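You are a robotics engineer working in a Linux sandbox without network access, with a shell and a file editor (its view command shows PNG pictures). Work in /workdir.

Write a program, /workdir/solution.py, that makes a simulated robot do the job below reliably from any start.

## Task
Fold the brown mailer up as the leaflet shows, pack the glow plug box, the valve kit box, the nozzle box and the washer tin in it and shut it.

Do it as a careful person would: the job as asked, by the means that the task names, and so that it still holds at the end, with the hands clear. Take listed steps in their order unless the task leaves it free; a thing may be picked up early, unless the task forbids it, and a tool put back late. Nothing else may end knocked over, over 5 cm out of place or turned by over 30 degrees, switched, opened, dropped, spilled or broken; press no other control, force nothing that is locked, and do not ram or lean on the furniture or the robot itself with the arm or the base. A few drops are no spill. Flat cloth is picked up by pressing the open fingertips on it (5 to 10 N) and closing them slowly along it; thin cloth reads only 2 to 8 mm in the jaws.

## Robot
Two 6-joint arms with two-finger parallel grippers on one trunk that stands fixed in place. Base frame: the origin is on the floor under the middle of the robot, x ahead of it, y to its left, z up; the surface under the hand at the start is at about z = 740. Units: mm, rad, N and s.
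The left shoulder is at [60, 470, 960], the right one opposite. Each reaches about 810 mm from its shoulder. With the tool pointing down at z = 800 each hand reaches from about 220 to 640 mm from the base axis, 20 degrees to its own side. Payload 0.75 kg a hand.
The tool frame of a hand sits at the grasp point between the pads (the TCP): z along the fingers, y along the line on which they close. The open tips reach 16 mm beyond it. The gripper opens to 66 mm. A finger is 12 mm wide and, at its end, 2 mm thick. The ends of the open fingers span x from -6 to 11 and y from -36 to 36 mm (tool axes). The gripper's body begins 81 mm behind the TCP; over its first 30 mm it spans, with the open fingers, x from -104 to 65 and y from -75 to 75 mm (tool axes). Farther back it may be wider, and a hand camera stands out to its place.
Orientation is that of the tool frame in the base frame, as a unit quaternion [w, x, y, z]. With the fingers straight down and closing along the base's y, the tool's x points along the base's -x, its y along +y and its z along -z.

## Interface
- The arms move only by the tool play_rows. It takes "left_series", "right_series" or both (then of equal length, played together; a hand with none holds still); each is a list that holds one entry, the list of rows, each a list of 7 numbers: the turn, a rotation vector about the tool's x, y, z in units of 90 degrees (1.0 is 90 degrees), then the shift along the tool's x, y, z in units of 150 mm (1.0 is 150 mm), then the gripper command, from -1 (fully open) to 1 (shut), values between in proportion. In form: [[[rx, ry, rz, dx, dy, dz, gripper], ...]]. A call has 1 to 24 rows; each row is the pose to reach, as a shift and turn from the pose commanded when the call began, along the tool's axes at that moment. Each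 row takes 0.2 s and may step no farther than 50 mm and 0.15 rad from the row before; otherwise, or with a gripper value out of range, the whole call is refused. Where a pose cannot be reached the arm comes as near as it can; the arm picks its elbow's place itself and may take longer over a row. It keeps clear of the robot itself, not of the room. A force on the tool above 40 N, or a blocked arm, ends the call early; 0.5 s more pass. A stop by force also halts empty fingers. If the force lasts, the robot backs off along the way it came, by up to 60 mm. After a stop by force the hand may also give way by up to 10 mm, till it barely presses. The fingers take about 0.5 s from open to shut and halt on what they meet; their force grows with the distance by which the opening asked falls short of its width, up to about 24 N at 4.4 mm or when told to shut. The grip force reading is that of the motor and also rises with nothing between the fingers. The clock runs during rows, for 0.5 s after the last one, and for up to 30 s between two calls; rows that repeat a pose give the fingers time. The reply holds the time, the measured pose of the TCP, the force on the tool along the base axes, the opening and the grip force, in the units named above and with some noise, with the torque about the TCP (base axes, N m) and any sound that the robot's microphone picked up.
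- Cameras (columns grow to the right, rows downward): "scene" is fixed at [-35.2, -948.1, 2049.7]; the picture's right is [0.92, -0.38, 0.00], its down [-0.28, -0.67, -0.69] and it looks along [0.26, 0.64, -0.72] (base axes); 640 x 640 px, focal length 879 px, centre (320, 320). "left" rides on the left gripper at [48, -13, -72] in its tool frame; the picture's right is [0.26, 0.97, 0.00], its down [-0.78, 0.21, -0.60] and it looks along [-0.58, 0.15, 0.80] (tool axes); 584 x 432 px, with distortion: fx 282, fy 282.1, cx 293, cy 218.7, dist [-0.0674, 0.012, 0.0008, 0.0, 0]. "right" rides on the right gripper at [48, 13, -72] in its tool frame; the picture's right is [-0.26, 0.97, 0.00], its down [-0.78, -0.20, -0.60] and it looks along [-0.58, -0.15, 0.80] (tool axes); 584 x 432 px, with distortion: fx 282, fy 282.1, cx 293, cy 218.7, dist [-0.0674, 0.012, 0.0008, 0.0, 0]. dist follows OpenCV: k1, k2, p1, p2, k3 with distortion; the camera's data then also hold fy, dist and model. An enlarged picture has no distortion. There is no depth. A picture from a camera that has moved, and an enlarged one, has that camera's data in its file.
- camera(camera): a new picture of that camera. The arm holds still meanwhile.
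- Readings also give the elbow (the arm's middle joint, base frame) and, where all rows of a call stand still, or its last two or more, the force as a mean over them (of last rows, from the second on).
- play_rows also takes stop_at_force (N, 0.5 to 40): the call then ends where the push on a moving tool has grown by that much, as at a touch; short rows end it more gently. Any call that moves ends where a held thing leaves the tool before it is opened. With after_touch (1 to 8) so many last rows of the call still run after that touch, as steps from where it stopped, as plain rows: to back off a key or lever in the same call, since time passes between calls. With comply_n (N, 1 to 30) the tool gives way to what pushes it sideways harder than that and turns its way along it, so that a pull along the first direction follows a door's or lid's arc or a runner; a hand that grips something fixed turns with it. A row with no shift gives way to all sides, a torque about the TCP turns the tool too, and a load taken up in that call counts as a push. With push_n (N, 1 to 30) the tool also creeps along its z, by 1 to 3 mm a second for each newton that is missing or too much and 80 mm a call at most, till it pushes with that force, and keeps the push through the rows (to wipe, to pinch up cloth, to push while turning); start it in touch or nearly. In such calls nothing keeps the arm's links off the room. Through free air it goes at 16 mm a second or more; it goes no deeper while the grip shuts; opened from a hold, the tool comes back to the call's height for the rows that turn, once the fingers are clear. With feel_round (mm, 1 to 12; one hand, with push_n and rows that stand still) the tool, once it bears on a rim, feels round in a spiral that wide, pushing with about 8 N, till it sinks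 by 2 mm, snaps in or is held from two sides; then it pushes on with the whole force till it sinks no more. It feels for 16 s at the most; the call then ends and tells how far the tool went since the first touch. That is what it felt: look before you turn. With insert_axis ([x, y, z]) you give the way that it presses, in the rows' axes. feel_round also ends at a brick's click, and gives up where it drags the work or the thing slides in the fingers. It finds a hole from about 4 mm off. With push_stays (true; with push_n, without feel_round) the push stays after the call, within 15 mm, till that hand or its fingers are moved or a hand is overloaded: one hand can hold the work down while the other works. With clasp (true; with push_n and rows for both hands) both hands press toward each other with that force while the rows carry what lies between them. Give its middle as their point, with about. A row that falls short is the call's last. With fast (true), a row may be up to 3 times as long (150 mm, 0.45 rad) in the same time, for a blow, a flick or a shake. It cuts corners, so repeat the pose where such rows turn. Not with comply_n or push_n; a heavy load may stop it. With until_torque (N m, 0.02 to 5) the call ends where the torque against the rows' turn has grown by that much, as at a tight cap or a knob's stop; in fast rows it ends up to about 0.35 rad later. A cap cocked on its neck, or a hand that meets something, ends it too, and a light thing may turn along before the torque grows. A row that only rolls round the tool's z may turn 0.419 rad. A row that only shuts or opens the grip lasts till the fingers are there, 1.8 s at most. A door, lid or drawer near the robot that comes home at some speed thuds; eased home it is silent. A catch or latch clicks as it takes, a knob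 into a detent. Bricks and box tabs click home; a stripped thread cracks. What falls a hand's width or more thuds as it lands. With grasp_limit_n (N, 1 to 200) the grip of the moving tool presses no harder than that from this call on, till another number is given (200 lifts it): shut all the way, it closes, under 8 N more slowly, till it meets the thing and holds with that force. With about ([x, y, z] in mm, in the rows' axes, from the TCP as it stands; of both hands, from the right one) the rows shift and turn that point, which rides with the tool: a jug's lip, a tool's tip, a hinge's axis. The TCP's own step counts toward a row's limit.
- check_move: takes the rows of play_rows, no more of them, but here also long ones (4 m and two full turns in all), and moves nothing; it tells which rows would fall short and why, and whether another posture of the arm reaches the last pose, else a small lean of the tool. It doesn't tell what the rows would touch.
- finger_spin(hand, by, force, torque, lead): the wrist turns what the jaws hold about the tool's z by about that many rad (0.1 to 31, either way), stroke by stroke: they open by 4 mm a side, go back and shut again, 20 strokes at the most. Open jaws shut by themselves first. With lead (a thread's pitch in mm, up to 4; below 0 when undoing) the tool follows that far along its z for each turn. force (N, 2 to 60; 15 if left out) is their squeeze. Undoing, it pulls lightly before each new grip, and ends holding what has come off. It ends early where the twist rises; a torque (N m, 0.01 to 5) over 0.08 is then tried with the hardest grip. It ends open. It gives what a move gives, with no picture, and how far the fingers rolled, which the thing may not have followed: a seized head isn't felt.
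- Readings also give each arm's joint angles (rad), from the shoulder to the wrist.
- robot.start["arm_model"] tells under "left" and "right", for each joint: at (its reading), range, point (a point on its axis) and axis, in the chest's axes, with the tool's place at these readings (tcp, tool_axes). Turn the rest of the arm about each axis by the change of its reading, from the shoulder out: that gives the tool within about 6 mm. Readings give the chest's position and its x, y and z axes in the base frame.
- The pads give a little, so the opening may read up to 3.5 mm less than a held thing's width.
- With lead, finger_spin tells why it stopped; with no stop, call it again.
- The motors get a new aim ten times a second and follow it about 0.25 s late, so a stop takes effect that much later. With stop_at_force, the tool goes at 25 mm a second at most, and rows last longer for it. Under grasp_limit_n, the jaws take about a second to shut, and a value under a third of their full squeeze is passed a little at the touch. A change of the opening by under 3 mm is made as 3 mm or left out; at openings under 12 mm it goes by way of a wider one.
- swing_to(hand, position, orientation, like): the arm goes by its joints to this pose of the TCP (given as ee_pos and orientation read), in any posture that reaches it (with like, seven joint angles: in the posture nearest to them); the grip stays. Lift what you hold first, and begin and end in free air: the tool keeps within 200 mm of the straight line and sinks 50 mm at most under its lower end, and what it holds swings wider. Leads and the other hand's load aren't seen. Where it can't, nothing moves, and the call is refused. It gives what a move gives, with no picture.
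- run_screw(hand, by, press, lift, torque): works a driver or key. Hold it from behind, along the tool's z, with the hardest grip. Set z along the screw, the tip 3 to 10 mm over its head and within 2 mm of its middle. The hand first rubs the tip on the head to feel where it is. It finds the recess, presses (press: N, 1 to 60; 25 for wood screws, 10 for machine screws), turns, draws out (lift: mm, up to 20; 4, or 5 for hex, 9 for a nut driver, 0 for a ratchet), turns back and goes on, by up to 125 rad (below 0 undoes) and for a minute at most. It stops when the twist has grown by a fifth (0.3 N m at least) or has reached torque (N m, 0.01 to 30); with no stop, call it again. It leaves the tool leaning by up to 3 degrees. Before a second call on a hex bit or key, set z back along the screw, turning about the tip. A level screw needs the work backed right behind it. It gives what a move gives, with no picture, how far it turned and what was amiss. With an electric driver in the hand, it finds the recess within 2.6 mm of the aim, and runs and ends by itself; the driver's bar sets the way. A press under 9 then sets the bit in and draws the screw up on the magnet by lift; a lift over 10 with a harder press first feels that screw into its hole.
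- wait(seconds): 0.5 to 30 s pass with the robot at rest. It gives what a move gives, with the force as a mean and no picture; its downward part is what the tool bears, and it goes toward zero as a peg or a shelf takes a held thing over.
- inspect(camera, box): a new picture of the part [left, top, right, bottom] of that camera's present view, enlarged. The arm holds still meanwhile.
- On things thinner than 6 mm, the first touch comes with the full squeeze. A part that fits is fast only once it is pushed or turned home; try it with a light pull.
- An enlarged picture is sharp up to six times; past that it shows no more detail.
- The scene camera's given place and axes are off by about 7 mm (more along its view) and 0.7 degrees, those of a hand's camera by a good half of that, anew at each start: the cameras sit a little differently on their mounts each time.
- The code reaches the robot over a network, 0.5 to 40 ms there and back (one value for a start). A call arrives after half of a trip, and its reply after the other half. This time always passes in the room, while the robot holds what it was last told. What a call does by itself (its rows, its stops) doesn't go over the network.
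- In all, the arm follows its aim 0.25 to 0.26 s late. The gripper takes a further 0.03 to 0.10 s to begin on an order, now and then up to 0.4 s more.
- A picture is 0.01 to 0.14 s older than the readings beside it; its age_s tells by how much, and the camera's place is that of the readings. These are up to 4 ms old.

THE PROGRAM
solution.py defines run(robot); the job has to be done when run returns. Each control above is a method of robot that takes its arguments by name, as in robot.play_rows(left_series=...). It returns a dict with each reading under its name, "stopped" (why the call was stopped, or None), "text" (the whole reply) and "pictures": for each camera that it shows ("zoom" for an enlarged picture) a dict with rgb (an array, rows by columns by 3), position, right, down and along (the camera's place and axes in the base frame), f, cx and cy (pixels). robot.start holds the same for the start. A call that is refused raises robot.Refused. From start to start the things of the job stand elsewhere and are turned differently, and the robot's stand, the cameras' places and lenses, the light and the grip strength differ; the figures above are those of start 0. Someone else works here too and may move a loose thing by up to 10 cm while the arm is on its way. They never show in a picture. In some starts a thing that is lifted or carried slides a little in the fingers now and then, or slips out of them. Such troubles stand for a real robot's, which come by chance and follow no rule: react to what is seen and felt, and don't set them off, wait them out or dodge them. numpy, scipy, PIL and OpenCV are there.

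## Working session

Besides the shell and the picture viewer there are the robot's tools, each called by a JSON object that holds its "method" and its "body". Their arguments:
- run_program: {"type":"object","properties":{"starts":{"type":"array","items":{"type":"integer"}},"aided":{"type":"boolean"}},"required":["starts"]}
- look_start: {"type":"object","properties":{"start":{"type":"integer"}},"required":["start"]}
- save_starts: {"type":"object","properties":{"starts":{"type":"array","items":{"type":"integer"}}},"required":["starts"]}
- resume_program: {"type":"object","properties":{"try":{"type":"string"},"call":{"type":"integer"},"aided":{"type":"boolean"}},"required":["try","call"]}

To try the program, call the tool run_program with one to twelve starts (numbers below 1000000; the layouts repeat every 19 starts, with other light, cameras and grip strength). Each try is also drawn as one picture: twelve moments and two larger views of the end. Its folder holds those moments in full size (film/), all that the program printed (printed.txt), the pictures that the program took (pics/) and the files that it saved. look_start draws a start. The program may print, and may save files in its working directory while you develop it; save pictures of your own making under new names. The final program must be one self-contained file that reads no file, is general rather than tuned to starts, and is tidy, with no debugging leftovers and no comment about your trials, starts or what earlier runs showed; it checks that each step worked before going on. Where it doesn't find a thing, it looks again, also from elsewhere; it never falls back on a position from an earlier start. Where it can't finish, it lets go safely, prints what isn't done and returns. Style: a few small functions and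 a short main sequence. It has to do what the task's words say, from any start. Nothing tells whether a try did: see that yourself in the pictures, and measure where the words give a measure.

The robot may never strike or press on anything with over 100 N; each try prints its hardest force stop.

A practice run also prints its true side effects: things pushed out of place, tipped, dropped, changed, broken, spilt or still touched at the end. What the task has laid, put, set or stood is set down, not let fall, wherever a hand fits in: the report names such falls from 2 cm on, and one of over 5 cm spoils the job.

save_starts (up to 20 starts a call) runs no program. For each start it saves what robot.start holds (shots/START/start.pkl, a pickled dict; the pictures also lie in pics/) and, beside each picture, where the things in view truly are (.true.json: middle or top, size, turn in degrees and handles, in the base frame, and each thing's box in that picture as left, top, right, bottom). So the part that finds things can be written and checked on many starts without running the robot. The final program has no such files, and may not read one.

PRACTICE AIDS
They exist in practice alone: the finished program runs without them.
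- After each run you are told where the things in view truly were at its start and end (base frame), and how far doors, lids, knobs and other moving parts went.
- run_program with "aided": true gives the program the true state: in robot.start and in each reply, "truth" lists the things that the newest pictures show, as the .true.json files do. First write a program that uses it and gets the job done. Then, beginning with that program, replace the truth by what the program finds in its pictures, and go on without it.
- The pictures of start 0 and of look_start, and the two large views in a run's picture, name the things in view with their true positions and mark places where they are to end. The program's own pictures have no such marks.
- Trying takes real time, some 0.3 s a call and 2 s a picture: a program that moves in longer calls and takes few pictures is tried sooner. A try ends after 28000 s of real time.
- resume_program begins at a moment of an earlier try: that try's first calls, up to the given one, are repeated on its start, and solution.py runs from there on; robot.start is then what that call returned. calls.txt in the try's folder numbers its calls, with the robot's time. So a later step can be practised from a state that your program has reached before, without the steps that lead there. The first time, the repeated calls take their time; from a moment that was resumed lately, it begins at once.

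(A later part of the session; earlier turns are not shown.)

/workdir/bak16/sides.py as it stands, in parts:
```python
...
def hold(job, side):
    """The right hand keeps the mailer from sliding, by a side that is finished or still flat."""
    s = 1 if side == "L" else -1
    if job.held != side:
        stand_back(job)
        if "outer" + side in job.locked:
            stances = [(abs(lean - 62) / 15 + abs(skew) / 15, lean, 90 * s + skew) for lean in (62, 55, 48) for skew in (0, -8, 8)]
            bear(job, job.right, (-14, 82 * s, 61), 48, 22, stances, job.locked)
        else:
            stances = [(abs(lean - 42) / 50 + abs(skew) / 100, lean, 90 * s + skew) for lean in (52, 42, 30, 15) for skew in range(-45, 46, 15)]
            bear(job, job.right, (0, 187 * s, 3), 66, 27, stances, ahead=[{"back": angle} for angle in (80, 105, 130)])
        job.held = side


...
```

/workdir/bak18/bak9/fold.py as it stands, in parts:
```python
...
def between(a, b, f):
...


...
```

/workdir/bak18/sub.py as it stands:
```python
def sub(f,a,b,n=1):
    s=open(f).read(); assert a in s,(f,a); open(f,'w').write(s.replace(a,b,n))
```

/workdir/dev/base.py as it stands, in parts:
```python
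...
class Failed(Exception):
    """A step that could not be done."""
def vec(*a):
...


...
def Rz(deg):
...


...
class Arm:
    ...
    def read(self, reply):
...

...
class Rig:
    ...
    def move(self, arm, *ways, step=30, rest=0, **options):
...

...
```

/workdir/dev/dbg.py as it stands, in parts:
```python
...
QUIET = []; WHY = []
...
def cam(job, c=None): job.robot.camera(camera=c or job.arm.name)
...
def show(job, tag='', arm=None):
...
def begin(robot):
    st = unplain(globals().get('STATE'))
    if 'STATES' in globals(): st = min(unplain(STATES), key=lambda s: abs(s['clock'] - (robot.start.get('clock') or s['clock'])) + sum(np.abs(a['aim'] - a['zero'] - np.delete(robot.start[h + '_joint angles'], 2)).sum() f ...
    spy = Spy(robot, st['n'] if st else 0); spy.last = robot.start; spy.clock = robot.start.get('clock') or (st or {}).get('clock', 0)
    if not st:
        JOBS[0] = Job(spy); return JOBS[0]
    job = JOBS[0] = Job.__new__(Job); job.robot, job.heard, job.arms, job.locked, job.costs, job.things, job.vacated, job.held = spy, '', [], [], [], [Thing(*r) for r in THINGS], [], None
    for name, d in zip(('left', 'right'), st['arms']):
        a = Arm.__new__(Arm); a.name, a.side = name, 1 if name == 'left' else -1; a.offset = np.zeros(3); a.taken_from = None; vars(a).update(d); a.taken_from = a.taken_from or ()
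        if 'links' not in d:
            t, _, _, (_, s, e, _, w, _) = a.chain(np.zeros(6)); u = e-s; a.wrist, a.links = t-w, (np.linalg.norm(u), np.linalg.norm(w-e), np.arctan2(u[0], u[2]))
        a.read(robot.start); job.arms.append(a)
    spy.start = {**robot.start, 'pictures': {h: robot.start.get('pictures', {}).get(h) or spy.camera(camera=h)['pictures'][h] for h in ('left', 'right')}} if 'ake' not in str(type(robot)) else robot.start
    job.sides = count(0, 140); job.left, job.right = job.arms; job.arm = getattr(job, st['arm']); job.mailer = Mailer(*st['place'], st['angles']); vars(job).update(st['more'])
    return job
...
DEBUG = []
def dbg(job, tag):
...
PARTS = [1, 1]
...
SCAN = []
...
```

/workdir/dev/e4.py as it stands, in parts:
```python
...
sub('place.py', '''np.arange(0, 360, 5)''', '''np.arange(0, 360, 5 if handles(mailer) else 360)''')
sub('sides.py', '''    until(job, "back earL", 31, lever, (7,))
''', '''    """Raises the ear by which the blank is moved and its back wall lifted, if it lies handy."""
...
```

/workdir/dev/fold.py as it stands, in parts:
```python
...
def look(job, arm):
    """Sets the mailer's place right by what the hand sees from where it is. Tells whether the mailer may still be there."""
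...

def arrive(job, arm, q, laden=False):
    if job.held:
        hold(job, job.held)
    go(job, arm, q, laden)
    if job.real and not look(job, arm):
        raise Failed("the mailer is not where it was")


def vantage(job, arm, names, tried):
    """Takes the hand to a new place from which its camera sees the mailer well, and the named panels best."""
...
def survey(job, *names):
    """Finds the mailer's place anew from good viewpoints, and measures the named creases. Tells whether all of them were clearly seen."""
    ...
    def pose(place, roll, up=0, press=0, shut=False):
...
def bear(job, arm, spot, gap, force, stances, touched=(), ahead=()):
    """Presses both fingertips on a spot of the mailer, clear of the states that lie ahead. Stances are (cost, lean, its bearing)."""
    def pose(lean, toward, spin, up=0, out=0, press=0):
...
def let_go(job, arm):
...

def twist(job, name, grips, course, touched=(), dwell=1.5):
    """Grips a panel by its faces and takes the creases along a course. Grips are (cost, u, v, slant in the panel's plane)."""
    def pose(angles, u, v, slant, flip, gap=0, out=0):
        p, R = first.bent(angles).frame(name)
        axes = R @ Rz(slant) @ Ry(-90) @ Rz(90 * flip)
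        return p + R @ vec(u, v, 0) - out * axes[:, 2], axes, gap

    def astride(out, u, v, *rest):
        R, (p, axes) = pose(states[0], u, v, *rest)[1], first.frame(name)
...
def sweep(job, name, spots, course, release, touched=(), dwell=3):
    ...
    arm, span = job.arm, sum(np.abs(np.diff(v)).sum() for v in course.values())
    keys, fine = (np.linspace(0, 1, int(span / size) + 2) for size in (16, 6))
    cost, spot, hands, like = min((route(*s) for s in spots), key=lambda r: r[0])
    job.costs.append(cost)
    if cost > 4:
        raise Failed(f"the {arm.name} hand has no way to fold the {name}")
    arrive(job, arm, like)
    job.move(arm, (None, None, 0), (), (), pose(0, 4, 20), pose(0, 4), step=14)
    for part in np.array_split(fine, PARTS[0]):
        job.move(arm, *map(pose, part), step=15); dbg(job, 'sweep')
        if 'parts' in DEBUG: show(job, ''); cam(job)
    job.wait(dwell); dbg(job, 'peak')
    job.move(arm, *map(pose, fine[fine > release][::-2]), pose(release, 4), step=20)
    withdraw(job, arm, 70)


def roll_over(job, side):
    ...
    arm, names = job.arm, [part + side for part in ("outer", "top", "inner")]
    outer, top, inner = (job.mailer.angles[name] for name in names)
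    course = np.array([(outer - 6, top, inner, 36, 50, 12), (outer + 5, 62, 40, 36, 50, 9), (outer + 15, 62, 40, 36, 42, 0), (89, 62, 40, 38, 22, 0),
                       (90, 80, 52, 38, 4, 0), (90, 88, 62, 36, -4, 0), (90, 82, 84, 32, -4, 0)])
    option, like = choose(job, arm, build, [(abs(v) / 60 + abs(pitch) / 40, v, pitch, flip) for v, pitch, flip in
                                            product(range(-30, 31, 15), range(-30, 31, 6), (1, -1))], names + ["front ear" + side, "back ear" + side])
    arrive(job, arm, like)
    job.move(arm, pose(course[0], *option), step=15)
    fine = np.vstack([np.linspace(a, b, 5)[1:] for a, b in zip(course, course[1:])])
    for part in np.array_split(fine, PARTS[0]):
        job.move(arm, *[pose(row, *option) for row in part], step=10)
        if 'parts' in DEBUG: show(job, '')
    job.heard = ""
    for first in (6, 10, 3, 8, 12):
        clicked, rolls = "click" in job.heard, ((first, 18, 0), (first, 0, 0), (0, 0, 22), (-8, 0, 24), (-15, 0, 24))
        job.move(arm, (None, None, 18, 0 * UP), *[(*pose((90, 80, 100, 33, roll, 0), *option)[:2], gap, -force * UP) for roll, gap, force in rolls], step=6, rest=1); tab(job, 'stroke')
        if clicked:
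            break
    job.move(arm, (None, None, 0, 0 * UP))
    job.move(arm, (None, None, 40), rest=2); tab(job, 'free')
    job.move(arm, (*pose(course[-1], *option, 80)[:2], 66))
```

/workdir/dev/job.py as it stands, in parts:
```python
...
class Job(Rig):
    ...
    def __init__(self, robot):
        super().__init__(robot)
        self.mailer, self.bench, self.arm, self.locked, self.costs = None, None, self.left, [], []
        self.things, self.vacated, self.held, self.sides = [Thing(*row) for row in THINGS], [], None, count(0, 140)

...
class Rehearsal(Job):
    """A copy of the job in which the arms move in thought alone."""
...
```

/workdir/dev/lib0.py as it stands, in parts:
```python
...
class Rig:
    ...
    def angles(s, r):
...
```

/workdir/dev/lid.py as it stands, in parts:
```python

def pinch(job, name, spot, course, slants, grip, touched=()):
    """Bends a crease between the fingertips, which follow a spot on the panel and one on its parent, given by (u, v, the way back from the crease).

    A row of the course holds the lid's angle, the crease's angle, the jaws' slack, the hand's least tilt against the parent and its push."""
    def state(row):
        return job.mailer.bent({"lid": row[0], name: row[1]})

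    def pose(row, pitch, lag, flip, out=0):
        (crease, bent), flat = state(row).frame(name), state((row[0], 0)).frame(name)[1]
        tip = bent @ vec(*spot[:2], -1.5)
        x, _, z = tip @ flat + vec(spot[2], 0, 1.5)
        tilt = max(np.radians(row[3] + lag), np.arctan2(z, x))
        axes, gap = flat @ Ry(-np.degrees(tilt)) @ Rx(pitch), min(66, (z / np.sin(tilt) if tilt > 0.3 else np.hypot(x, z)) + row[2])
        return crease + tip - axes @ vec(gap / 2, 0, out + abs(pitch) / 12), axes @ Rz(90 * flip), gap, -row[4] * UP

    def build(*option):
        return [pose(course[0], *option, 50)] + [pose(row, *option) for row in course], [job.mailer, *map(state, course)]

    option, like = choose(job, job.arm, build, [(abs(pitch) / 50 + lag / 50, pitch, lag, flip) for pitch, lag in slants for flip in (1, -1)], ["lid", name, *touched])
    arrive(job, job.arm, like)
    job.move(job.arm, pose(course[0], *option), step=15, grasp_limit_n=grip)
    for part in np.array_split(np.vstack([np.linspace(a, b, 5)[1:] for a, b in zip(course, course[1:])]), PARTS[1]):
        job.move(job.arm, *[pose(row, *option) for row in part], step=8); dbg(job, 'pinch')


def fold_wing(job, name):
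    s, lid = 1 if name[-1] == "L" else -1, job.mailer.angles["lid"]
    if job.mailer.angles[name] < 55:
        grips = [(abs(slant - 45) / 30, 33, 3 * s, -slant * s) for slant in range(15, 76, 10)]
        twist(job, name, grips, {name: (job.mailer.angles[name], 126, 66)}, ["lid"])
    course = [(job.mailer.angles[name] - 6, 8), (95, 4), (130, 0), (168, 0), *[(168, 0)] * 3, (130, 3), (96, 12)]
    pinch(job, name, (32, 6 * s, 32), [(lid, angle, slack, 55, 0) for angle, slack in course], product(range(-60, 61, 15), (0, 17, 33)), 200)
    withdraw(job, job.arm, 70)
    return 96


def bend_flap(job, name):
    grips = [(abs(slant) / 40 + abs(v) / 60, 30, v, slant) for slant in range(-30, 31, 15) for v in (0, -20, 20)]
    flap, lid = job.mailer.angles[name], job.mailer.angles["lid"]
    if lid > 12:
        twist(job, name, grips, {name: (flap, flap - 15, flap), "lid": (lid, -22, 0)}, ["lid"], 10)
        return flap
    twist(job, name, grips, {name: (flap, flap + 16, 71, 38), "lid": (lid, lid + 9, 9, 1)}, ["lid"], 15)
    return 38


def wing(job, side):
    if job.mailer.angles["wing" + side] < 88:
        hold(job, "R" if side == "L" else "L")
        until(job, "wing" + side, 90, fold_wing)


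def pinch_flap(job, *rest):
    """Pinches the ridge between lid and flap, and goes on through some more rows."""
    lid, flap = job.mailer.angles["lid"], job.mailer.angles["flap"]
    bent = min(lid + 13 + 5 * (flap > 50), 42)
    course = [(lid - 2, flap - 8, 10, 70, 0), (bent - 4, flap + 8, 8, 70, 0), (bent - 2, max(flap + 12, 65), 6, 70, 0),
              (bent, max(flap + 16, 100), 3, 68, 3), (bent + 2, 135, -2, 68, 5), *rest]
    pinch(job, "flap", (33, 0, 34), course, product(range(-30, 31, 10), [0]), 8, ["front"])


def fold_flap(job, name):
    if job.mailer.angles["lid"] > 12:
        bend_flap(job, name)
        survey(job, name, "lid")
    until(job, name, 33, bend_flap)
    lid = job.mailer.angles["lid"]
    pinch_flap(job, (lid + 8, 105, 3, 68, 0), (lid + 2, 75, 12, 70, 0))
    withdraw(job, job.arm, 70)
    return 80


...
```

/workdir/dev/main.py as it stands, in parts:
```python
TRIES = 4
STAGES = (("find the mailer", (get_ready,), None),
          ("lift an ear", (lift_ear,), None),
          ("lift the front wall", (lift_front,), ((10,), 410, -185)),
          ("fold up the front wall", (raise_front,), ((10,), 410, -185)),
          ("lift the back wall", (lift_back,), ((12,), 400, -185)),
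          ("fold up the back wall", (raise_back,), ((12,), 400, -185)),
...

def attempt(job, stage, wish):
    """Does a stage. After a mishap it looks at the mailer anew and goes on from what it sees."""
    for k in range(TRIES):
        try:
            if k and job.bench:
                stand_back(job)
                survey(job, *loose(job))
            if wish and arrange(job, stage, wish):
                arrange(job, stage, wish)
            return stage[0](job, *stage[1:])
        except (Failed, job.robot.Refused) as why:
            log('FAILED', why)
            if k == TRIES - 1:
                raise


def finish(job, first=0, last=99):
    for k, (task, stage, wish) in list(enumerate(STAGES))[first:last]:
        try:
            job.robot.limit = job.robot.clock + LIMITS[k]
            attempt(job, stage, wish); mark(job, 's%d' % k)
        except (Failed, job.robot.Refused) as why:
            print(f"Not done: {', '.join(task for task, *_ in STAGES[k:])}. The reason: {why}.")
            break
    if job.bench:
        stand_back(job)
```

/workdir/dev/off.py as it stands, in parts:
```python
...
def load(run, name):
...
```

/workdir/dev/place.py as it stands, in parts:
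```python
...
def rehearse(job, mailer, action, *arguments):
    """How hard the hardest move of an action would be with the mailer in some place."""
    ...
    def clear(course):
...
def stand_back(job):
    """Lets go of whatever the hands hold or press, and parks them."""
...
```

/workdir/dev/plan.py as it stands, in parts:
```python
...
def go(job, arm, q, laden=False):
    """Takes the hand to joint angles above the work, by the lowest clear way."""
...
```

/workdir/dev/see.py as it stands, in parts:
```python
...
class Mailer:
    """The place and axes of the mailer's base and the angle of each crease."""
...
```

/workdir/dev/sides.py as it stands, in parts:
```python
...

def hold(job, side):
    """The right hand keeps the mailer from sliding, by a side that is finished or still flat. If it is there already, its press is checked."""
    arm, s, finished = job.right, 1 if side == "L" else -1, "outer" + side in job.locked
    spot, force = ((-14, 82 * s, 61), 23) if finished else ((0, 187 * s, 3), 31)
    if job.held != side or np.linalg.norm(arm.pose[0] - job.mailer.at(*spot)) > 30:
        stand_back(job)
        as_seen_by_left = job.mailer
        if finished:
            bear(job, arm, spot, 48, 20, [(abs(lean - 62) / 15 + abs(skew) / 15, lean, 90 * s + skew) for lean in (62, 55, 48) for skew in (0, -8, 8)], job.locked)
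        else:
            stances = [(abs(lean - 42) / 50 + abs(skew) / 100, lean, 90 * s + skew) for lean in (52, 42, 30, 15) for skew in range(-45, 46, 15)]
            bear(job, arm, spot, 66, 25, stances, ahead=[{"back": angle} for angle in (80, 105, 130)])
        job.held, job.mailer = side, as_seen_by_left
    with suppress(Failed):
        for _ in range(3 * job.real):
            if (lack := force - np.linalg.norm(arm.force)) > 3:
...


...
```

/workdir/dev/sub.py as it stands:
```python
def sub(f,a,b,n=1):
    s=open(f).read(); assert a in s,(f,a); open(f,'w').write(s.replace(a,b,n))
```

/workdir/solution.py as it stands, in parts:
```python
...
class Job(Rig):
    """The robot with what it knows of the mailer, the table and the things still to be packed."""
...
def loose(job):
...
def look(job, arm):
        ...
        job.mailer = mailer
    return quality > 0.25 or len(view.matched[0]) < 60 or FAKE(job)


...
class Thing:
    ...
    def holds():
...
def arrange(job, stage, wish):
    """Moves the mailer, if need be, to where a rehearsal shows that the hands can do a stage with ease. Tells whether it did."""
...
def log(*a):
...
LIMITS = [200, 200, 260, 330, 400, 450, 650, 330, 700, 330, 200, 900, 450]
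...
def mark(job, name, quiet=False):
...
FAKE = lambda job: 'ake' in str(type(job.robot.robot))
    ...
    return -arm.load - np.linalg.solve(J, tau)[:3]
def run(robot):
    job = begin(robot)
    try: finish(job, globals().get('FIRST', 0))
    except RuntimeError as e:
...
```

```bash
cd /workdir/dev; python3 - <<'E'
from sub import sub
sub('lid.py',"    bent = min(lid + 13 + 5 * (flap > 50), 42)\n","    bent = lid + 11\n")
sub('lid.py','''def bend_flap(job, name):
    grips = [(abs(slant) / 40 + abs(v) / 60, 30, v, slant) for slant in range(-30, 31, 15) for v in (0, -20, 20)]
    flap, lid = job.mailer.angles[name], job.mailer.angles["lid"]
    if lid > 12:
        twist(job, name, grips, {name: (flap, flap - 15, flap), "lid": (lid, -22, 0)}, ["lid"], 10)
        return flap
    twist(job, name, grips, {name: (flap, flap + 16, 71, 38), "lid": (lid, lid + 9, 9, 1)}, ["lid"], 15)
    return 38
''','''def bend_flap(job, name):
    flap, lid = job.mailer.angles[name], job.mailer.angles["lid"]
    twist(job, name, FLAP_GRIPS, {name: (flap, flap + 16, 71, 38), "lid": (lid, lid + 9, 9, 1)}, ["lid"], 15)
    return 38


def reopen(job):
    """Stands a half-closed lid up again by its flap, while the other hand holds the box down."""
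    flap, lid = job.mailer.angles["flap"], job.mailer.angles["lid"]
    hold(job, "R" if job.mailer.R[1, 1] > 0 else "L")
    twist(job, "flap", FLAP_GRIPS, {"flap": (flap, flap - 15, flap), "lid": (lid, -30, 0)}, ["lid"], 10)
    stand_back(job)
    survey(job, "flap", "lid")
''')
sub('lid.py','''    if job.mailer.angles["lid"] > 12:
        bend_flap(job, name)
        survey(job, name, "lid")
''','''    if job.mailer.angles["lid"] > 14:
        reopen(job)
''')
sub('lid.py','''

def pinch(job, name, spot''','''

FLAP_GRIPS = ([(abs(slant) / 40 + abs(v) / 60, 30, v, slant) for slant in range(-30, 31, 15) for v in (0, -20, 20)]
              + [(1 + slant / 90, 28, 54 * s, slant * s) for slant in (45, 60, 75, 90) for s in (1, -1)])


def pinch(job, name, spot''')
E
cat > r1.py <<'E'
from off import *
import off
for run,mk in (('107_start125','643'),('107_start125','654')):
    job=load(run,mk); print(run, job.mailer.p, job.mailer.bearing, {k:round(job.mailer.angles[k]) for k in ('lid','flap')})
    for x,b,lid in ((354,None,51),(385,None,51),(385,None,28),(354,None,28),(385,15,51),(415,15,51),(385,15,28),(415,15,28)):
        m=Mailer(vec(x,*job.mailer.p[1:]),Rz(b or job.mailer.bearing),{**job.mailer.angles,'lid':lid}); WHY.clear()
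        print(x,b,lid,round(rehearse(job,m,shut),1),np.array(SCAN),WHY)
    break
E
python3 r1.py; python3 s7.py 12 12 c '107*'
```

```text
107_start125 [354.2 170.9 740.9] -166.72045959104656 {'lid': 51, 'flap': 46}
354 None 51 inf [] [Failed('the right hand has no way to get there'), 1]
385 None 51 inf [] [Failed('the right hand has no way to get there'), 1]
385 None 28 2.7 [2.7 1.4 0.  0.4] []
354 None 28 2.3 [2.3 1.2 0.  0.2] []
385 15 51 inf [5.4] [Failed('the left hand has no way to get there'), 2]
415 15 51 inf [5.5] [Failed('the left hand has no way to get there'), 2]
385 15 28 3.2 [3.2 2.3 0.2 0.3] []
415 15 28 3.3 [3.3 2.1 0.4 0.4] []
107_start110: [12 [1. 0. 0.1] 0s] 
107_start112: [12 [0.6 0.2 0.1] 0s] 
107_start113: [12 [1.1 0. 0.2] 0s] 
107_start114: [12 [0.1 0.2 0.1] 0s] 
107_start115: [12 [0.4 0.4 0.4] 0s] 
107_start117: [12 [1. 0. 0.3] 0s] 
107_start118: [12 [1.2 0. 0. ] 0s] 
107_start119: [12 [0.9 0. 0.4] 0s] 
107_start120: [12 [1.2 0. 0.2] 0s] 
107_start123: [12 [1. 0. 0.2] 0s] 
107_start125: [12 [1.1 0. 0.4] 0s] 
```

```bash
cd /workdir/dev; python3 - <<'E'
from sub import sub
sub('lid.py','''FLAP_GRIPS = ([(abs(slant) / 40 + abs(v) / 60, 30, v, slant) for slant in range(-30, 31, 15) for v in (0, -20, 20)]
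              + [(1 + slant / 90, 28, 54 * s, slant * s) for slant in (45, 60, 75, 90) for s in (1, -1)])
''','''FLAP_GRIPS = [(abs(slant) / 40 + abs(v) / 60, 30, v, slant) for slant in range(-30, 31, 15) for v in (0, -20, 20)]
FLAP_ENDS = [(1 + slant / 90, 28, 54 * s, slant * s) for slant in (45, 60, 75, 90) for s in (1, -1)]
''')
sub('lid.py','twist(job, "flap", FLAP_GRIPS, {"flap"','twist(job, "flap", FLAP_GRIPS + FLAP_ENDS, {"flap"')
sub('lid.py','hold(job, "R" if job.mailer.R[1, 1] > 0 else "L")','hold(job, "R" if job.mailer.R[1, 1] > 0 else "L", "wingL", "wingR")')
sub('sides.py','def hold(job, side):','def hold(job, side, *touched):')
sub('sides.py','''            bear(job, arm, spot, 48, 20, [(abs(lean - 62) / 15 + abs(skew) / 15, lean, 90 * s + skew) for lean in (62, 55, 48) for skew in (0, -8, 8)], job.locked)
''','''            stances = [(abs(lean - 62) / 15 + abs(skew) / 15, lean, 90 * s + skew) for lean in (62, 55, 48) for skew in (0, -8, 8)]
            bear(job, arm, spot, 48, 20, stances, [*job.locked, *touched])
''')
sub('fold.py','''def arrive(job, arm, q, laden=False):
    if job.held:
        hold(job, job.held)
    go(job, arm, q, laden)
    if job.real and not look(job, arm):
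        raise Failed("the mailer is not where it was")
''','''def arrive(job, arm, q, laden=False):
    """Takes the hand to where a move begins and checks on the mailer. A view that was in doubt before has had a survey to settle it."""
    if job.held:
        hold(job, job.held)
    go(job, arm, q, laden)
    if job.real and not look(job, arm) and np.abs(q - job.doubted).max() > 0.2:
        job.doubted = q
        raise Failed("the mailer does not seem to be where it was")
''')
sub('job.py',"self.mailer, self.bench, self.arm, self.locked, self.costs = None, None, self.left, [], []","self.mailer, self.bench, self.arm, self.locked, self.costs, self.doubted = None, None, self.left, [], [], np.inf")
sub('dbg.py',"    job.sides = count(0, 140);","    job.doubted = np.inf; job.sides = count(0, 140);")
E
python3 r1.py; cat fake.py fk.sh
```

```text
107_start125 [354.2 170.9 740.9] -166.72045959104656 {'lid': 51, 'flap': 46}
354 None 51 inf [0.5] [Failed('the left hand has no way to get there'), 2]
385 None 51 inf [0.7] [Failed('the left hand has no way to get there'), 2]
385 None 28 1.4 [0.7 1.4 0.  0.4] []
354 None 28 1.2 [0.5 1.2 0.  0.2] []
385 15 51 inf [0.6] [Failed('the left hand has no way to get there'), 2]
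415 15 51 inf [0.7] [Failed('the left hand has no way to get there'), 2]
385 15 28 2.3 [0.6 2.3 0.2 0.3] []
415 15 28 2.1 [0.7 2.1 0.4 0.4] []
# dry run of solution.py against a kinematic stand-in that draws what the program believes
import sys,pickle,json,numpy as np,os,cv2,traceback
os.makedirs('/tmp/fk',exist_ok=True); os.chdir('/tmp/fk'); open('log.txt','w').close()
ns={}; exec(compile(open('/workdir/solution.py').read(),'/workdir/solution.py','exec'),ns)
from scipy.spatial.transform import Rotation as Rot
class Fake:
    class Refused(Exception): pass
    def __init__(s,n):
        s.start=pickle.load(open(f'/workdir/shots/{n}/start.pkl','rb')); s.things=json.load(open(f'/workdir/shots/{n}/pics/000_scene.true.json'))['things']
        t=[t for t in s.things if t['name']=='brown mailer'][0]; s.place=(*t['centre'][:2],t['yaw']+90)
        s.r={k:v for k,v in s.start.items() if k!='pictures'}; s.A={h:ns['Arm'](h,s.start) for h in ('left','right')}; s.t=0; s.calls=0; s.pics=0; s.trail=[]
        st=ns['unplain'](ns.get('STATE'))
        if st:
            for h,d in zip(('left','right'),st['arms']): s.A[h].raw=d['aim']-d['zero']; s.set(h,*d['cmd']); s.r[h+'_opening']=d['gap']
            s.start.update(s.r)
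    def set(s,h,p,R,q=None):
        a=s.A[h]; a.cmd=(p,R); q,m=a.solve(p+R@ns['TIP'],R,a.raw if q is None else q); a.raw=q
        job=ns['JOBS'][0]
        if job is not None:
            b=getattr(job,h)
            if not hasattr(b,'fix'): pass
        s.r[h+'_joint angles']=np.insert(q,2,0).tolist(); s.r[h+'_ee_pos']=p.tolist(); s.r[h+'_orientation']=np.roll(Rot.from_matrix(R).as_quat(),1).tolist()
    def rep(s):
        job=ns['JOBS'][0]; s.calls+=1; s.r['clock']=round(s.t,1); s.r['text']='clock click'; s.r['stopped']=None
        for a in job.arms: p,R=a.chain(a.aim-a.zero)[:2]; p=p-a.offset; s.r[a.name+'_ee_pos']=(p-R@ns['TIP']).tolist(); s.r[a.name+'_orientation']=np.roll(Rot.from_matrix(R).as_quat(),1).tolist(); s.r[a.name+'_joint angles']=np.insert(a.aim-a.zero,2,0).tolist(); s.r[a.name+'_opening']=max(s.r[a.name+'_opening'],getattr(s,'least',2.5))
        return dict(s.r)
    def play_rows(s,left_series=None,right_series=None,**k):
        for h,S in (('left',left_series),('right',right_series)):
            if S is None: continue
            p0,R0=s.A[h].cmd; pp,RR=p0,R0; n=len(S[0])
            for row in S[0]:
                p=p0+R0@np.array(row[3:6])*150; R=R0@Rot.from_rotvec(np.array(row[:3])*np.pi/2).as_matrix()
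                assert np.linalg.norm(p-pp)<50*(3 if k.get('fast') else 1) and Rot.from_matrix(RR.T@R).magnitude()<.15*(3 if k.get('fast') else 1),('step',p-pp,Rot.from_matrix(RR.T@R).magnitude())
                pp,RR=p,R; s.r[h+'_opening']=33*(1-row[6])
            s.set(h,p,R)
        s.t+=.5+.2*n; return s.rep()
    def swing_to(s,hand,position,orientation,like=None):
        s.set(hand,np.array(position),Rot.from_quat(np.roll(orientation,-1)).as_matrix(),np.delete(like,2)); s.t+=2; return s.rep()
    def wait(s,seconds): s.t+=seconds; return s.rep()
    def camera(s,camera):
        job=ns['JOBS'][0]; pic=dict(s.start['pictures'][camera]); s.pics+=1
        if camera!='scene':
            a=getattr(job,camera); p,R=a.chain(a.raw)[:2]; p,R=p-a.offset+R@a.mount[0],R@a.mount[1]; pic.update(position=p.tolist(),right=R[:,0],down=R[:,1],along=R[:,2])
            m=job.mailer if any(job.mailer.angles.values()) or ns.get('STATE') or np.linalg.norm(job.mailer.p[:2]-s.place[:2])>30 else ns['Mailer'](np.r_[s.place[:2],740],ns['Rz'](s.place[2]))
            v=ns['View'](pic,a.eye(a.q) if ns.get('STATE') or m is job.mailer else None); im=np.zeros_like(pic['rgb']); im[:]=(85,125,95); polys=[]
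            for R,t,(_,_,_,o) in zip(*m.frames(),ns['PANELS'].values()):
                o=np.concatenate([np.linspace(a,b,8,endpoint=False) for a,b in zip(o,np.roll(o,-1,0))])
                z=1.5+1.5*np.sign(((v.p-t)@R)[2]-1.5); P=np.c_[o,np.full(len(o),z)]@R.T+t; polys.append((P[:,2].max()>746,-np.linalg.norm(P.mean(0)-v.p),v.project(P),.6+.4*abs(R[:,2]@[.3,.4,.87])))
            for _,_,uv,k in sorted(polys,key=lambda p:p[:2]): cv2.fillPoly(im,[(uv.clip(-2000,2000)*16).astype('i4')],(205*k,165*k,120*k),cv2.LINE_AA,4)
            pic['rgb']=im
        return dict(clock=s.t,text='',stopped=None,pictures={camera:pic})
    def inspect(s,camera,box): return dict(clock=s.t,text='',stopped=None,pictures={'zoom':s.start['pictures'][camera]})
for n in sys.argv[1:]:
    ns['JOBS'][0]=None; ns['fit_lens']=lambda a,p:setattr(a,'lens',(*a.mount,)[:1]+a.mount[1:]); f=Fake(int(n))
    try: ns['run'](f); print('ok',n,f.calls,'calls',f.pics,'pics',round(f.t),'s')
    except Exception as e: print(n,'FAILED',repr(e),[(f.name,f.lineno) for f in traceback.extract_tb(e.__traceback__)[1:]])
#!/bin/bash
cd /workdir/dev; python3 fake.py ${1:-0}; sed -E 's/ +/ /g; s/\[ /[/g' /tmp/fk/log.txt | grep -Ev "^(\{|look|go|cal)" | cut -c1-${2:-260}
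```

```bash
cd /workdir/dev; cat > r2.py <<'E'
from off import *
import off
job=load('107_start125','643')
off.FLAP_GRIPS=[]
for b in (-166,15):
  for g in ((1,28,54,45),(1,28,54,90),(1,28,-54,-45),(1,28,-54,-90),(1,28,-54,-110),(1,28,54,110)):
    off.FLAP_ENDS=[g]
    m=Mailer(vec(385,171,740),Rz(b),job.mailer.angles); r=Rehearsal(job,m)
    QUIET.append(1); hold(r,"R" if m.R[1,1]>0 else "L","wingL","wingR"); QUIET.pop()
    try: reopen(r)
    except Failed as e: pass
E
python3 r2.py | grep -E "why.* 1 |choose" | sed -E 's/ +/ /g' | cut -c1-220
```

```text
choose 6 None
 why (28, 54, 45, -1) 1 [ 0.2 1.1 3. -0.6]rival=0.4|[ 0.2 1.1 3. -0.6]rival=14.5|[ 0.2 1.1 3. -0.6]rival=14.5|[ 0.2 0.4 2.8 -0.8]rival=16.0|[ 0.2 0.1 2.7 -0.6]rival=16.0|[ 0.4 -0.2 2.4 -0.4]rival=2.1|[ 0.2 -0. 2.6 -0.6]r
 why (28, 54, 45, 1) 1 [0.2 1. 3. 2.5]room=0.7|[0.2 1. 3. 2.5]rival=10.6|[0.2 1. 3. 2.5]rival=10.6|[0.2 0.4 2.8 2.3]rival=8.5|[0.2 0.1 2.7 2.5]rival=16.0|[ 0.5 -0.2 2.4 2.8]rival=2.1|[ 0.2 -0. 2.6 2.6]rival=10.0|[0.2 0.3
choose 6 None
 why (28, 54, 90, -1) 1 [ 0.2 -1.3 2.7 -3. ]rival=14.1|[ 0.2 -1.3 2.7 -3. ]rival=16.0|[ 0.2 -1.3 2.7 -3. ]rival=16.0|[ 0.2 -1.4 2.8 -2.5]rival=16.0|[ 0.2 -1.4 2.8 -2. ]rival=12.8|[ 0.2 -1.3 2.9 -1.3]rival=3.1|[ 0.2 -1.4 
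 why (28, 54, 90, 1) 1 [ 0.2 -1.3 2.7 0.2]rival=14.1|[ 0.2 -1.3 2.7 0.2]rival=16.0|[ 0.2 -1.3 2.7 0.2]rival=16.0|[ 0.2 -1.4 2.7 0.6]rival=16.0|[ 0.2 -1.4 2.8 1.1]rival=16.0|[ 0.2 -1.3 2.9 1.8]rival=3.1|[ 0.2 -1.4 2.9 1.3
choose 6 None
 why (28, -54, -45, -1) 1 room=16.0|room=8.4|room=8.4|||||
 why (28, -54, -45, 1) 1 room=16.0|room=8.9|room=8.9|||||
choose 6 None
 why (28, -54, -90, -1) 1 room=16.0|room=16.0|room=16.0|||[ 2.8 2.2 1.6 -3.1]||
 why (28, -54, -90, 1) 1 room=16.0|room=16.0|room=16.0|room=1.0||room=0.4|room=1.6|room=0.5
choose 6 None
 why (28, -54, -110, -1) 1 room=16.0|room=13.6|room=13.6|room=2.6|room=8.5|JUMProom=14.9|JUMProom=16.0|room=2.8
 why (28, -54, -110, 1) 1 room=11.7|wingR/f=14.8|room=12.1|wingR/f=5.0|room=13.0|room=14.1|room=16.0|room=8.9
choose 6 None
 why (28, 54, 110, -1) 1 [ 0.2 -1.3 2.5 -3. ]rival=16.0|[ 0.2 -1.3 2.4 -3. ]rival=16.0|[ 0.2 -1.3 2.4 -3. ]rival=16.0|[ 0.2 -1.6 2.5 -2.7]rival=15.5|[ 0.2 -1.9 2.7 -2.4]rival=16.0|[ 0.2 -2.3 2.9 -2.2]rival=12.4|[ 0.2 -2.
 why (28, 54, 110, 1) 1 [ 0.2 -1.3 2.5 0.1]rival=16.0|[ 0.2 -1.3 2.4 0.1]rival=16.0|[ 0.2 -1.3 2.4 0.1]rival=16.0|[ 0.2 -1.6 2.5 0.4]rival=16.0|[ 0.2 -1.9 2.7 0.7]rival=16.0|[ 0.2 -2.3 2.9 0.9]rival=9.8|[ 0.2 -2. 2.7 0.8
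choose 6 None
 why (28, 54, 45, -1) 1 room=16.0|room=16.0|room=16.0|room=1.6|JUMP|||JUMP
 why (28, 54, 45, 1) 1 room=16.0|room=16.0|room=16.0|room=4.0|JUMP|||JUMP
choose 6 None
 why (28, 54, 90, -1) 1 room=15.1|room=15.1|room=15.1|room=1.0||||
 why (28, 54, 90, 1) 1 room=16.0|room=16.0|room=16.0|||JUMP|[ 2.2 1.9 1.4 -3.1]|JUMP
choose 6 None
 why (28, -54, -45, -1) 1 [ 0.2 -1.5 2.4 -2.9]room=16.0|[ 0.7 -1.3 2.3 -2.6]room=16.0|[ 0.7 -1.3 2.3 -2.6]room=16.0|[ 0.7 -1. 2.1 -2.9]rival=8.6|JUMP[ 0.2 -0.9 2.3 2.7]rival=16.0|[ 0.2 -0.6 2.4 2.3]rival=2.1|[ 0.2 -0.8 2
 why (28, -54, -45, 1) 1 [ 0.2 -1.5 2.4 0.3]room=16.0|[ 0.6 -1.3 2.3 0.5]rival=14.6|[ 0.6 -1.3 2.3 0.5]rival=14.6|[ 0.7 -1. 2.1 0.2]rival=16.0|[ 0.2 -0.9 2.2 -0.5]rival=16.0|[ 0.2 -0.6 2.4 -0.8]rival=2.1|[ 0.2 -0.8 2.3 -
choose 6 None
 why (28, -54, -90, -1) 1 [ 0.2 -1.1 2.9 -2.5]rival=14.0|[ 0.2 -1.1 2.8 -2.5]rival=16.0|[ 0.2 -1.1 2.8 -2.5]rival=16.0|JUMP[ 0.2 -1.4 2.8 2.9]rival=16.0|[ 0.2 -1.5 2.7 2.3]rival=16.0|[ 0.2 -1.5 2.6 1.7]rival=3.1|[ 0.2 -1
 why (28, -54, -90, 1) 1 [ 0.2 -1.1 2.9 0.6]rival=14.0|[ 0.2 -1.1 2.8 0.6]rival=16.0|[ 0.2 -1.1 2.8 0.6]rival=16.0|[ 0.2 -1.3 2.8 -0.2]rival=16.0|[ 0.2 -1.5 2.7 -0.9]rival=12.8|[ 0.2 -1.5 2.6 -1.4]rival=3.1|[ 0.2 -1.5 2.
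choose 6 None
 why (28, -54, -110, -1) 1 [ 0.2 -0.2 3. -1.6]rival=16.0|[ 0.2 -0.2 3. -1.6]rival=16.0|[ 0.2 -0.2 3. -1.6]rival=16.0|JUMP[ 0.2 -1.8 3. 2.5]rival=16.0|[ 0.2 -2.1 2.8 1.7]rival=16.0|[ 0.2 -2. 2.6 1.3]rival=9.7|[ 0.2 -2.1 2
 why (28, -54, -110, 1) 1 [ 0.2 -0.2 3. 1.5]rival=16.0|[ 0.2 -0.2 3. 1.5]rival=16.0|[ 0.2 -0.2 3. 1.5]rival=16.0|JUMP[ 0.2 -1.8 3. -0.6]rival=15.5|[ 0.2 -2.1 2.8 -1.4]rival=16.0|[ 0.2 -2. 2.6 -1.8]rival=12.4|[ 0.2 -2.1 2
choose 6 None
 why (28, 54, 110, -1) 1 room=11.7|wingL/f=14.2|room=12.1|room=16.0|room=16.0|room=16.0|room=16.0|room=16.0
 why (28, 54, 110, 1) 1 room=13.4|room=13.6|room=13.6|room=16.0|room=16.0|JUMProom=16.0|JUMP[2. 1.9 1.8 3.1]room=16.0|room=16.0
```

```bash
cd /workdir/dev; python3 - <<'E'
import re
from sub import sub
s=open('lid.py').read()
s=s[:s.index('def reopen')]+s[s.index('def wing('):]
s=s[s.index('\n\ndef pinch(job'):]
open('lid.py','w').write(s)
sub('lid.py','''    flap, lid = job.mailer.angles[name], job.mailer.angles["lid"]
    twist(job, name, FLAP_GRIPS,''','''    grips = [(abs(slant) / 40 + abs(v) / 60, 30, v, slant) for slant in range(-30, 31, 15) for v in (0, -20, 20)]
    flap, lid = job.mailer.angles[name], job.mailer.angles["lid"]
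    twist(job, name, grips,''')
sub('lid.py','''    if job.mailer.angles["lid"] > 14:
        reopen(job)
''','')
sub('lid.py','''    """Pinches the ridge between lid and flap, and goes on through some more rows."""
    lid, flap = job.mailer.angles["lid"], job.mailer.angles["flap"]
    bent = lid + 11
''','''    """Pinches the ridge between lid and flap, and goes on through some more rows. A leaning lid would shove the box away, so it is held then."""
    lid, flap = job.mailer.angles["lid"], job.mailer.angles["flap"]
    if lid > 12:
        hold(job, "R" if job.mailer.R[1, 1] > 0 else "L", "wingL", "wingR")
    bent = 0.85 * lid + 11
''')
sub('lid.py','''(bent + 2, 135, -2, 68, 5), *rest]
    pinch(job, "flap", (33, 0, 34), course, product(range(-30, 31, 10), [0]), 8, ["front"])
''','''(bent + 2, 135, -2, 68, 5)]
    follow = pinch(job, "flap", (33, 0, 34), [*course, *rest], product(range(-30, 31, 10), [0]), 8, ["front"])
    follow(*course)
    if job.held:
        job.held = None
        let_go(job, job.right)
    follow(course[-1], *rest)
''')
sub('lid.py','''    for part in np.array_split(np.vstack([np.linspace(a, b, 5)[1:] for a, b in zip(course, course[1:])]), PARTS[1]):
        job.move(job.arm, *[pose(row, *option) for row in part], step=8); dbg(job, 'pinch')
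''','''    return lambda *rows: job.move(job.arm, *[pose(row, *option) for row in between(rows)], step=8)
''')
sub('lid.py','''the hand's least tilt against the parent and its push."""''','''the hand's least tilt against the parent and its push.
    The hand goes to the first row; the function that is returned takes it on through the rows it is given."""''')
sub('lid.py','''    course = [(job.mailer.angles[name] - 6, 8), (95, 4), (130, 0), (168, 0), *[(168, 0)] * 3, (130, 3), (96, 12)]
    pinch(job, name, (32, 6 * s, 32), [(lid, angle, slack, 55, 0) for angle, slack in course], product(range(-60, 61, 15), (0, 17, 33)), 200)
''','''    course = [(lid, angle, slack, 55, 0) for angle, slack in ((job.mailer.angles[name] - 6, 8), (95, 4), (130, 0), *[(168, 0)] * 4, (130, 3), (96, 12))]
    follow = pinch(job, name, (32, 6 * s, 32), course, product(range(-60, 61, 15), (0, 17, 33)), 200)
    follow(*course)
''')
sub('fold.py','''    fine = np.vstack([np.linspace(a, b, 5)[1:] for a, b in zip(course, course[1:])])
    for part in np.array_split(fine, PARTS[0]):
        job.move(arm, *[pose(row, *option) for row in part], step=10)
        if 'parts' in DEBUG: show(job, '')
''','''    job.move(arm, *[pose(row, *option) for row in between(course)], step=10)
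''')
sub('fold.py','''    for part in np.array_split(fine, PARTS[0]):
        job.move(arm, *map(pose, part), step=15); dbg(job, 'sweep')
        if 'parts' in DEBUG: show(job, ''); cam(job)
''','''    job.move(arm, *map(pose, fine), step=15)
''')
sub('fold.py','''def twist(job''','''def between(rows):
    """Four even steps from each row to the next."""
    return np.vstack([np.linspace(a, b, 5)[1:] for a, b in zip(rows, rows[1:])])


def twist(job''')
E
python3 r1.py; python3 s7.py 12 12 c '107_start11*'; sed -n '/^def pinch_flap/,$p' lid.py
```

```text
107_start125 [354.2 170.9 740.9] -166.72045959104656 {'lid': 51, 'flap': 46}
354 None 51 0.5 [0.5 0.2 0.5 0.2] []
385 None 51 0.7 [0.7 0.3 0.7 0.4] []
385 None 28 0.7 [0.7 0.  0.7 0.4] []
354 None 28 0.5 [0.5 0.  0.5 0.2] []
385 15 51 0.8 [0.6 0.2 0.6 0.8] []
415 15 51 0.8 [0.7 0.2 0.7 0.8] []
385 15 28 0.9 [0.6 0.5 0.6 0.9] []
415 15 28 0.9 [0.7 0.3 0.7 0.9] []
107_start110: [12 [1. 0. 0.1] 0s] 
107_start112: [12 [0.6 0.2 0.1] 0s] 
107_start113: [12 [1.1 0. 0.2] 0s] 
107_start114: [12 [0.1 0.2 0.1] 0s] 
107_start115: [12 [0.4 0.4 0.4] 0s] 
107_start117: [12 [1. 0. 0.3] 0s] 
107_start118: [12 [1.2 0. 0. ] 0s] 
107_start119: [12 [0.9 0. 0.4] 0s] 
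def pinch_flap(job, *rest):
    """Pinches the ridge between lid and flap, and goes on through some more rows. A leaning lid would shove the box away, so it is held then."""
    lid, flap = job.mailer.angles["lid"], job.mailer.angles["flap"]
    if lid > 12:
        hold(job, "R" if job.mailer.R[1, 1] > 0 else "L", "wingL", "wingR")
    bent = 0.85 * lid + 11
    course = [(lid - 2, flap - 8, 10, 70, 0), (bent - 4, flap + 8, 8, 70, 0), (bent - 2, max(flap + 12, 65), 6, 70, 0),
              (bent, max(flap + 16, 100), 3, 68, 3), (bent + 2, 135, -2, 68, 5)]
    follow = pinch(job, "flap", (33, 0, 34), [*course, *rest], product(range(-30, 31, 10), [0]), 8, ["front"])
    follow(*course)
    if job.held:
        job.held = None
        let_go(job, job.right)
    follow(course[-1], *rest)


def fold_flap(job, name):
    until(job, name, 33, bend_flap)
    lid = job.mailer.angles["lid"]
    pinch_flap(job, (lid + 8, 105, 3, 68, 0), (lid + 2, 75, 12, 70, 0))
    withdraw(job, job.arm, 70)
    return 80


def tuck(job):
    """The pinched flap is steered in behind the front wall; then the rear finger presses the lid home."""
    pinch_flap(job, (45, 135, -3, 68, 5), (58, 135, -3, 64, 5), (70, 125, -3, 55, 5), (75, 75, 0, 0, 3), (82, 40, 0, 0, 3), (90, 0, 0, 0, 3),
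               *[(91, -6, 0, -5, 14)] * 3)
    let_go(job, job.arm)
    job.mailer.angles.update(flap=90, lid=88)
    survey(job, "lid")


def press_lid(job, name):
    bear(job, job.arm, (-36, 0, 60), 20, 15, UPRIGHT, NAMES)
    let_go(job, job.arm)
    return 90


def shut(job):
    park(job, job.right)
    if job.mailer.angles["lid"] < 64:
        survey(job, "flap", "lid")
        until(job, "flap", 55, fold_flap)
        tuck(job)
    if job.mailer.angles["lid"] < 64:
        job.mailer.angles["flap"] = 75
        raise Failed("the flap did not go in behind the front wall")
    until(job, "lid", 87, press_lid)
```

```bash
cd /workdir/dev; python3 - <<'E'
from sub import sub
s=open('main.py').read()
s=s[:s.index('def attempt')]+'''def attempt(job, task, stage, wish):
    """Does a stage where it is easy to do. After a mishap it looks at the mailer anew and goes on from what it sees."""
    for k in range(TRIES):
        try:
            if k and job.bench:
                stand_back(job)
                survey(job, *loose(job))
            if wish and arrange(job, stage, wish):
                arrange(job, stage, wish)
            stage[0](job, *stage[1:])
            return True
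        except (Failed, job.robot.Refused) as why:
            print(f"Could not {task} (attempt {k + 1} of {TRIES}): {why}"); log('FAILED', why)
    return False


def finish(job, first=0, last=99):
    for k, stage in list(enumerate(STAGES))[first:last]:
        job.robot.limit = job.robot.clock + LIMITS[k]
        if not attempt(job, *stage):
            print("Not done:", ", ".join(task for task, *_ in STAGES[k:]))
            break
        mark(job, 's%d' % k)
    if job.bench:
        attempt(job, "take the hands clear", (stand_back,), None)
'''
open('main.py','w').write(s)
E
cat > tidy.py <<'E'
# builds the final program from the dev files, without the debugging statements
import ast,re,sys
CALLS={'log','dbg','show','tab','mark','overlay','explain','cam'}; VARS={'CLEAR','LAST','WHY','SCAN','QUIET'}
def debug(n):
    if isinstance(n,ast.Expr) and isinstance(n.value,ast.Call):
        f=n.value.func; return isinstance(f,ast.Name) and f.id in CALLS or isinstance(f,ast.Attribute) and getattr(f.value,'id','') in VARS
    if isinstance(n,ast.Assign):
        t=n.targets[0]; return isinstance(t,ast.Subscript) and getattr(t.value,'id','') in VARS or ast.unparse(t)=='job.robot.limit'
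    return False
def strip(src):
    L=src.split('\n')
    for n in sorted((n for n in ast.walk(ast.parse(src)) if debug(n)),key=lambda n:(n.lineno,n.col_offset),reverse=True):
        assert n.lineno==n.end_lineno; l=L[n.lineno-1]; a,b=l[:n.col_offset],l[n.end_col_offset:]
        l=a+b[2:] if b.startswith('; ') else a[:-2] if a.endswith('; ') else None
        L[n.lineno-1]=l
    return '\n'.join(l for l in L if l is not None)
PARTS=(('base',None),('see','The mailer and its outline in pictures'),('job','Getting ready: the blank, the arms\' errors and the table'),('plan','Choosing postures and ways'),
       ('fold','Looking at the mailer and bending its creases'),('sides','Walls and sides'),('items','The things to pack'),('pack','Packing'),('lid','Wings, flap and lid'),
       ('place','Moving the mailer to where the hands can work'),('main','The job'))
out=open('/workdir/dev/head.txt').read()
for f,title in PARTS:
    s=strip(open(f'/workdir/dev/{f}.py').read()).strip('\n')
    out+=(f'\n\n\n# ---- {title} ----\n\n' if title else '\n')+s
for a,b in (('QMIN[0]','0.7'),(' or FAKE(job)',''),('def finish(job, first=0, last=99):\n','def run(robot):\n    job = Job(robot)\n'),('list(enumerate(STAGES))[first:last]','enumerate(STAGES)')):
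    assert out.count(a)==1,a; out=out.replace(a,b)
compile(out,'solution.py','exec'); open(sys.argv[1] if sys.argv[1:] else '/workdir/solution.py','w').write(out+'\n')
E
cat > head.txt <<'E'
"""Folds the flat mailer, packs four things into it and shuts it.

A model of the blank, with an angle for each crease, is fitted to the hand cameras' pictures: first to learn the arms' errors, later to
check each fold. The left hand folds while the right one holds. Each stage is rehearsed in thought, and the mailer is slid to a better
place if the hands could not do it where it lies. The sequence is STAGES, at the end. Units: mm, N and, unless noted, degrees.
The mailer's axes: x from the front wall toward the lid, y to its left side ("L"), z up.
"""
E
python3 tidy.py /tmp/t.py; wc /tmp/t.py; python3 -m pyflakes /tmp/t.py 2>&1 | head -3; python3 -c "import black" 2>&1 | tail -1; for w in 120 130 140 150; do awk -v w=$w 'length>w' /tmp/t.py | wc -l; done; grep -nE "; |'" /tmp/t.py | grep -v '"""' | cut -c1-170
```

```text
 1704 12225 86028 /tmp/t.py
python3.13: No module named pyflakes
ModuleNotFoundError: No module named 'black'
111
68
29
15
3:A model of the blank, with an angle for each crease, is fitted to the hand cameras' pictures: first to learn the arms' errors, later to
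6:The mailer's axes: x from the front wall toward the lid, y to its left side ("L"), z up.
194:                raise Failed(f"the {arm.name} hand was {reply['stopped']}")
492:# ---- Getting ready: the blank, the arms' errors and the table ----
615:        raise Failed(f"the {arm.name} hand's camera could not make out the flat mailer")
1220:        raise Failed("the side wall's tabs did not click home")
1439:    A row of the course holds the lid's angle, the crease's angle, the jaws' slack, the hand's least tilt against the parent and its push.
```

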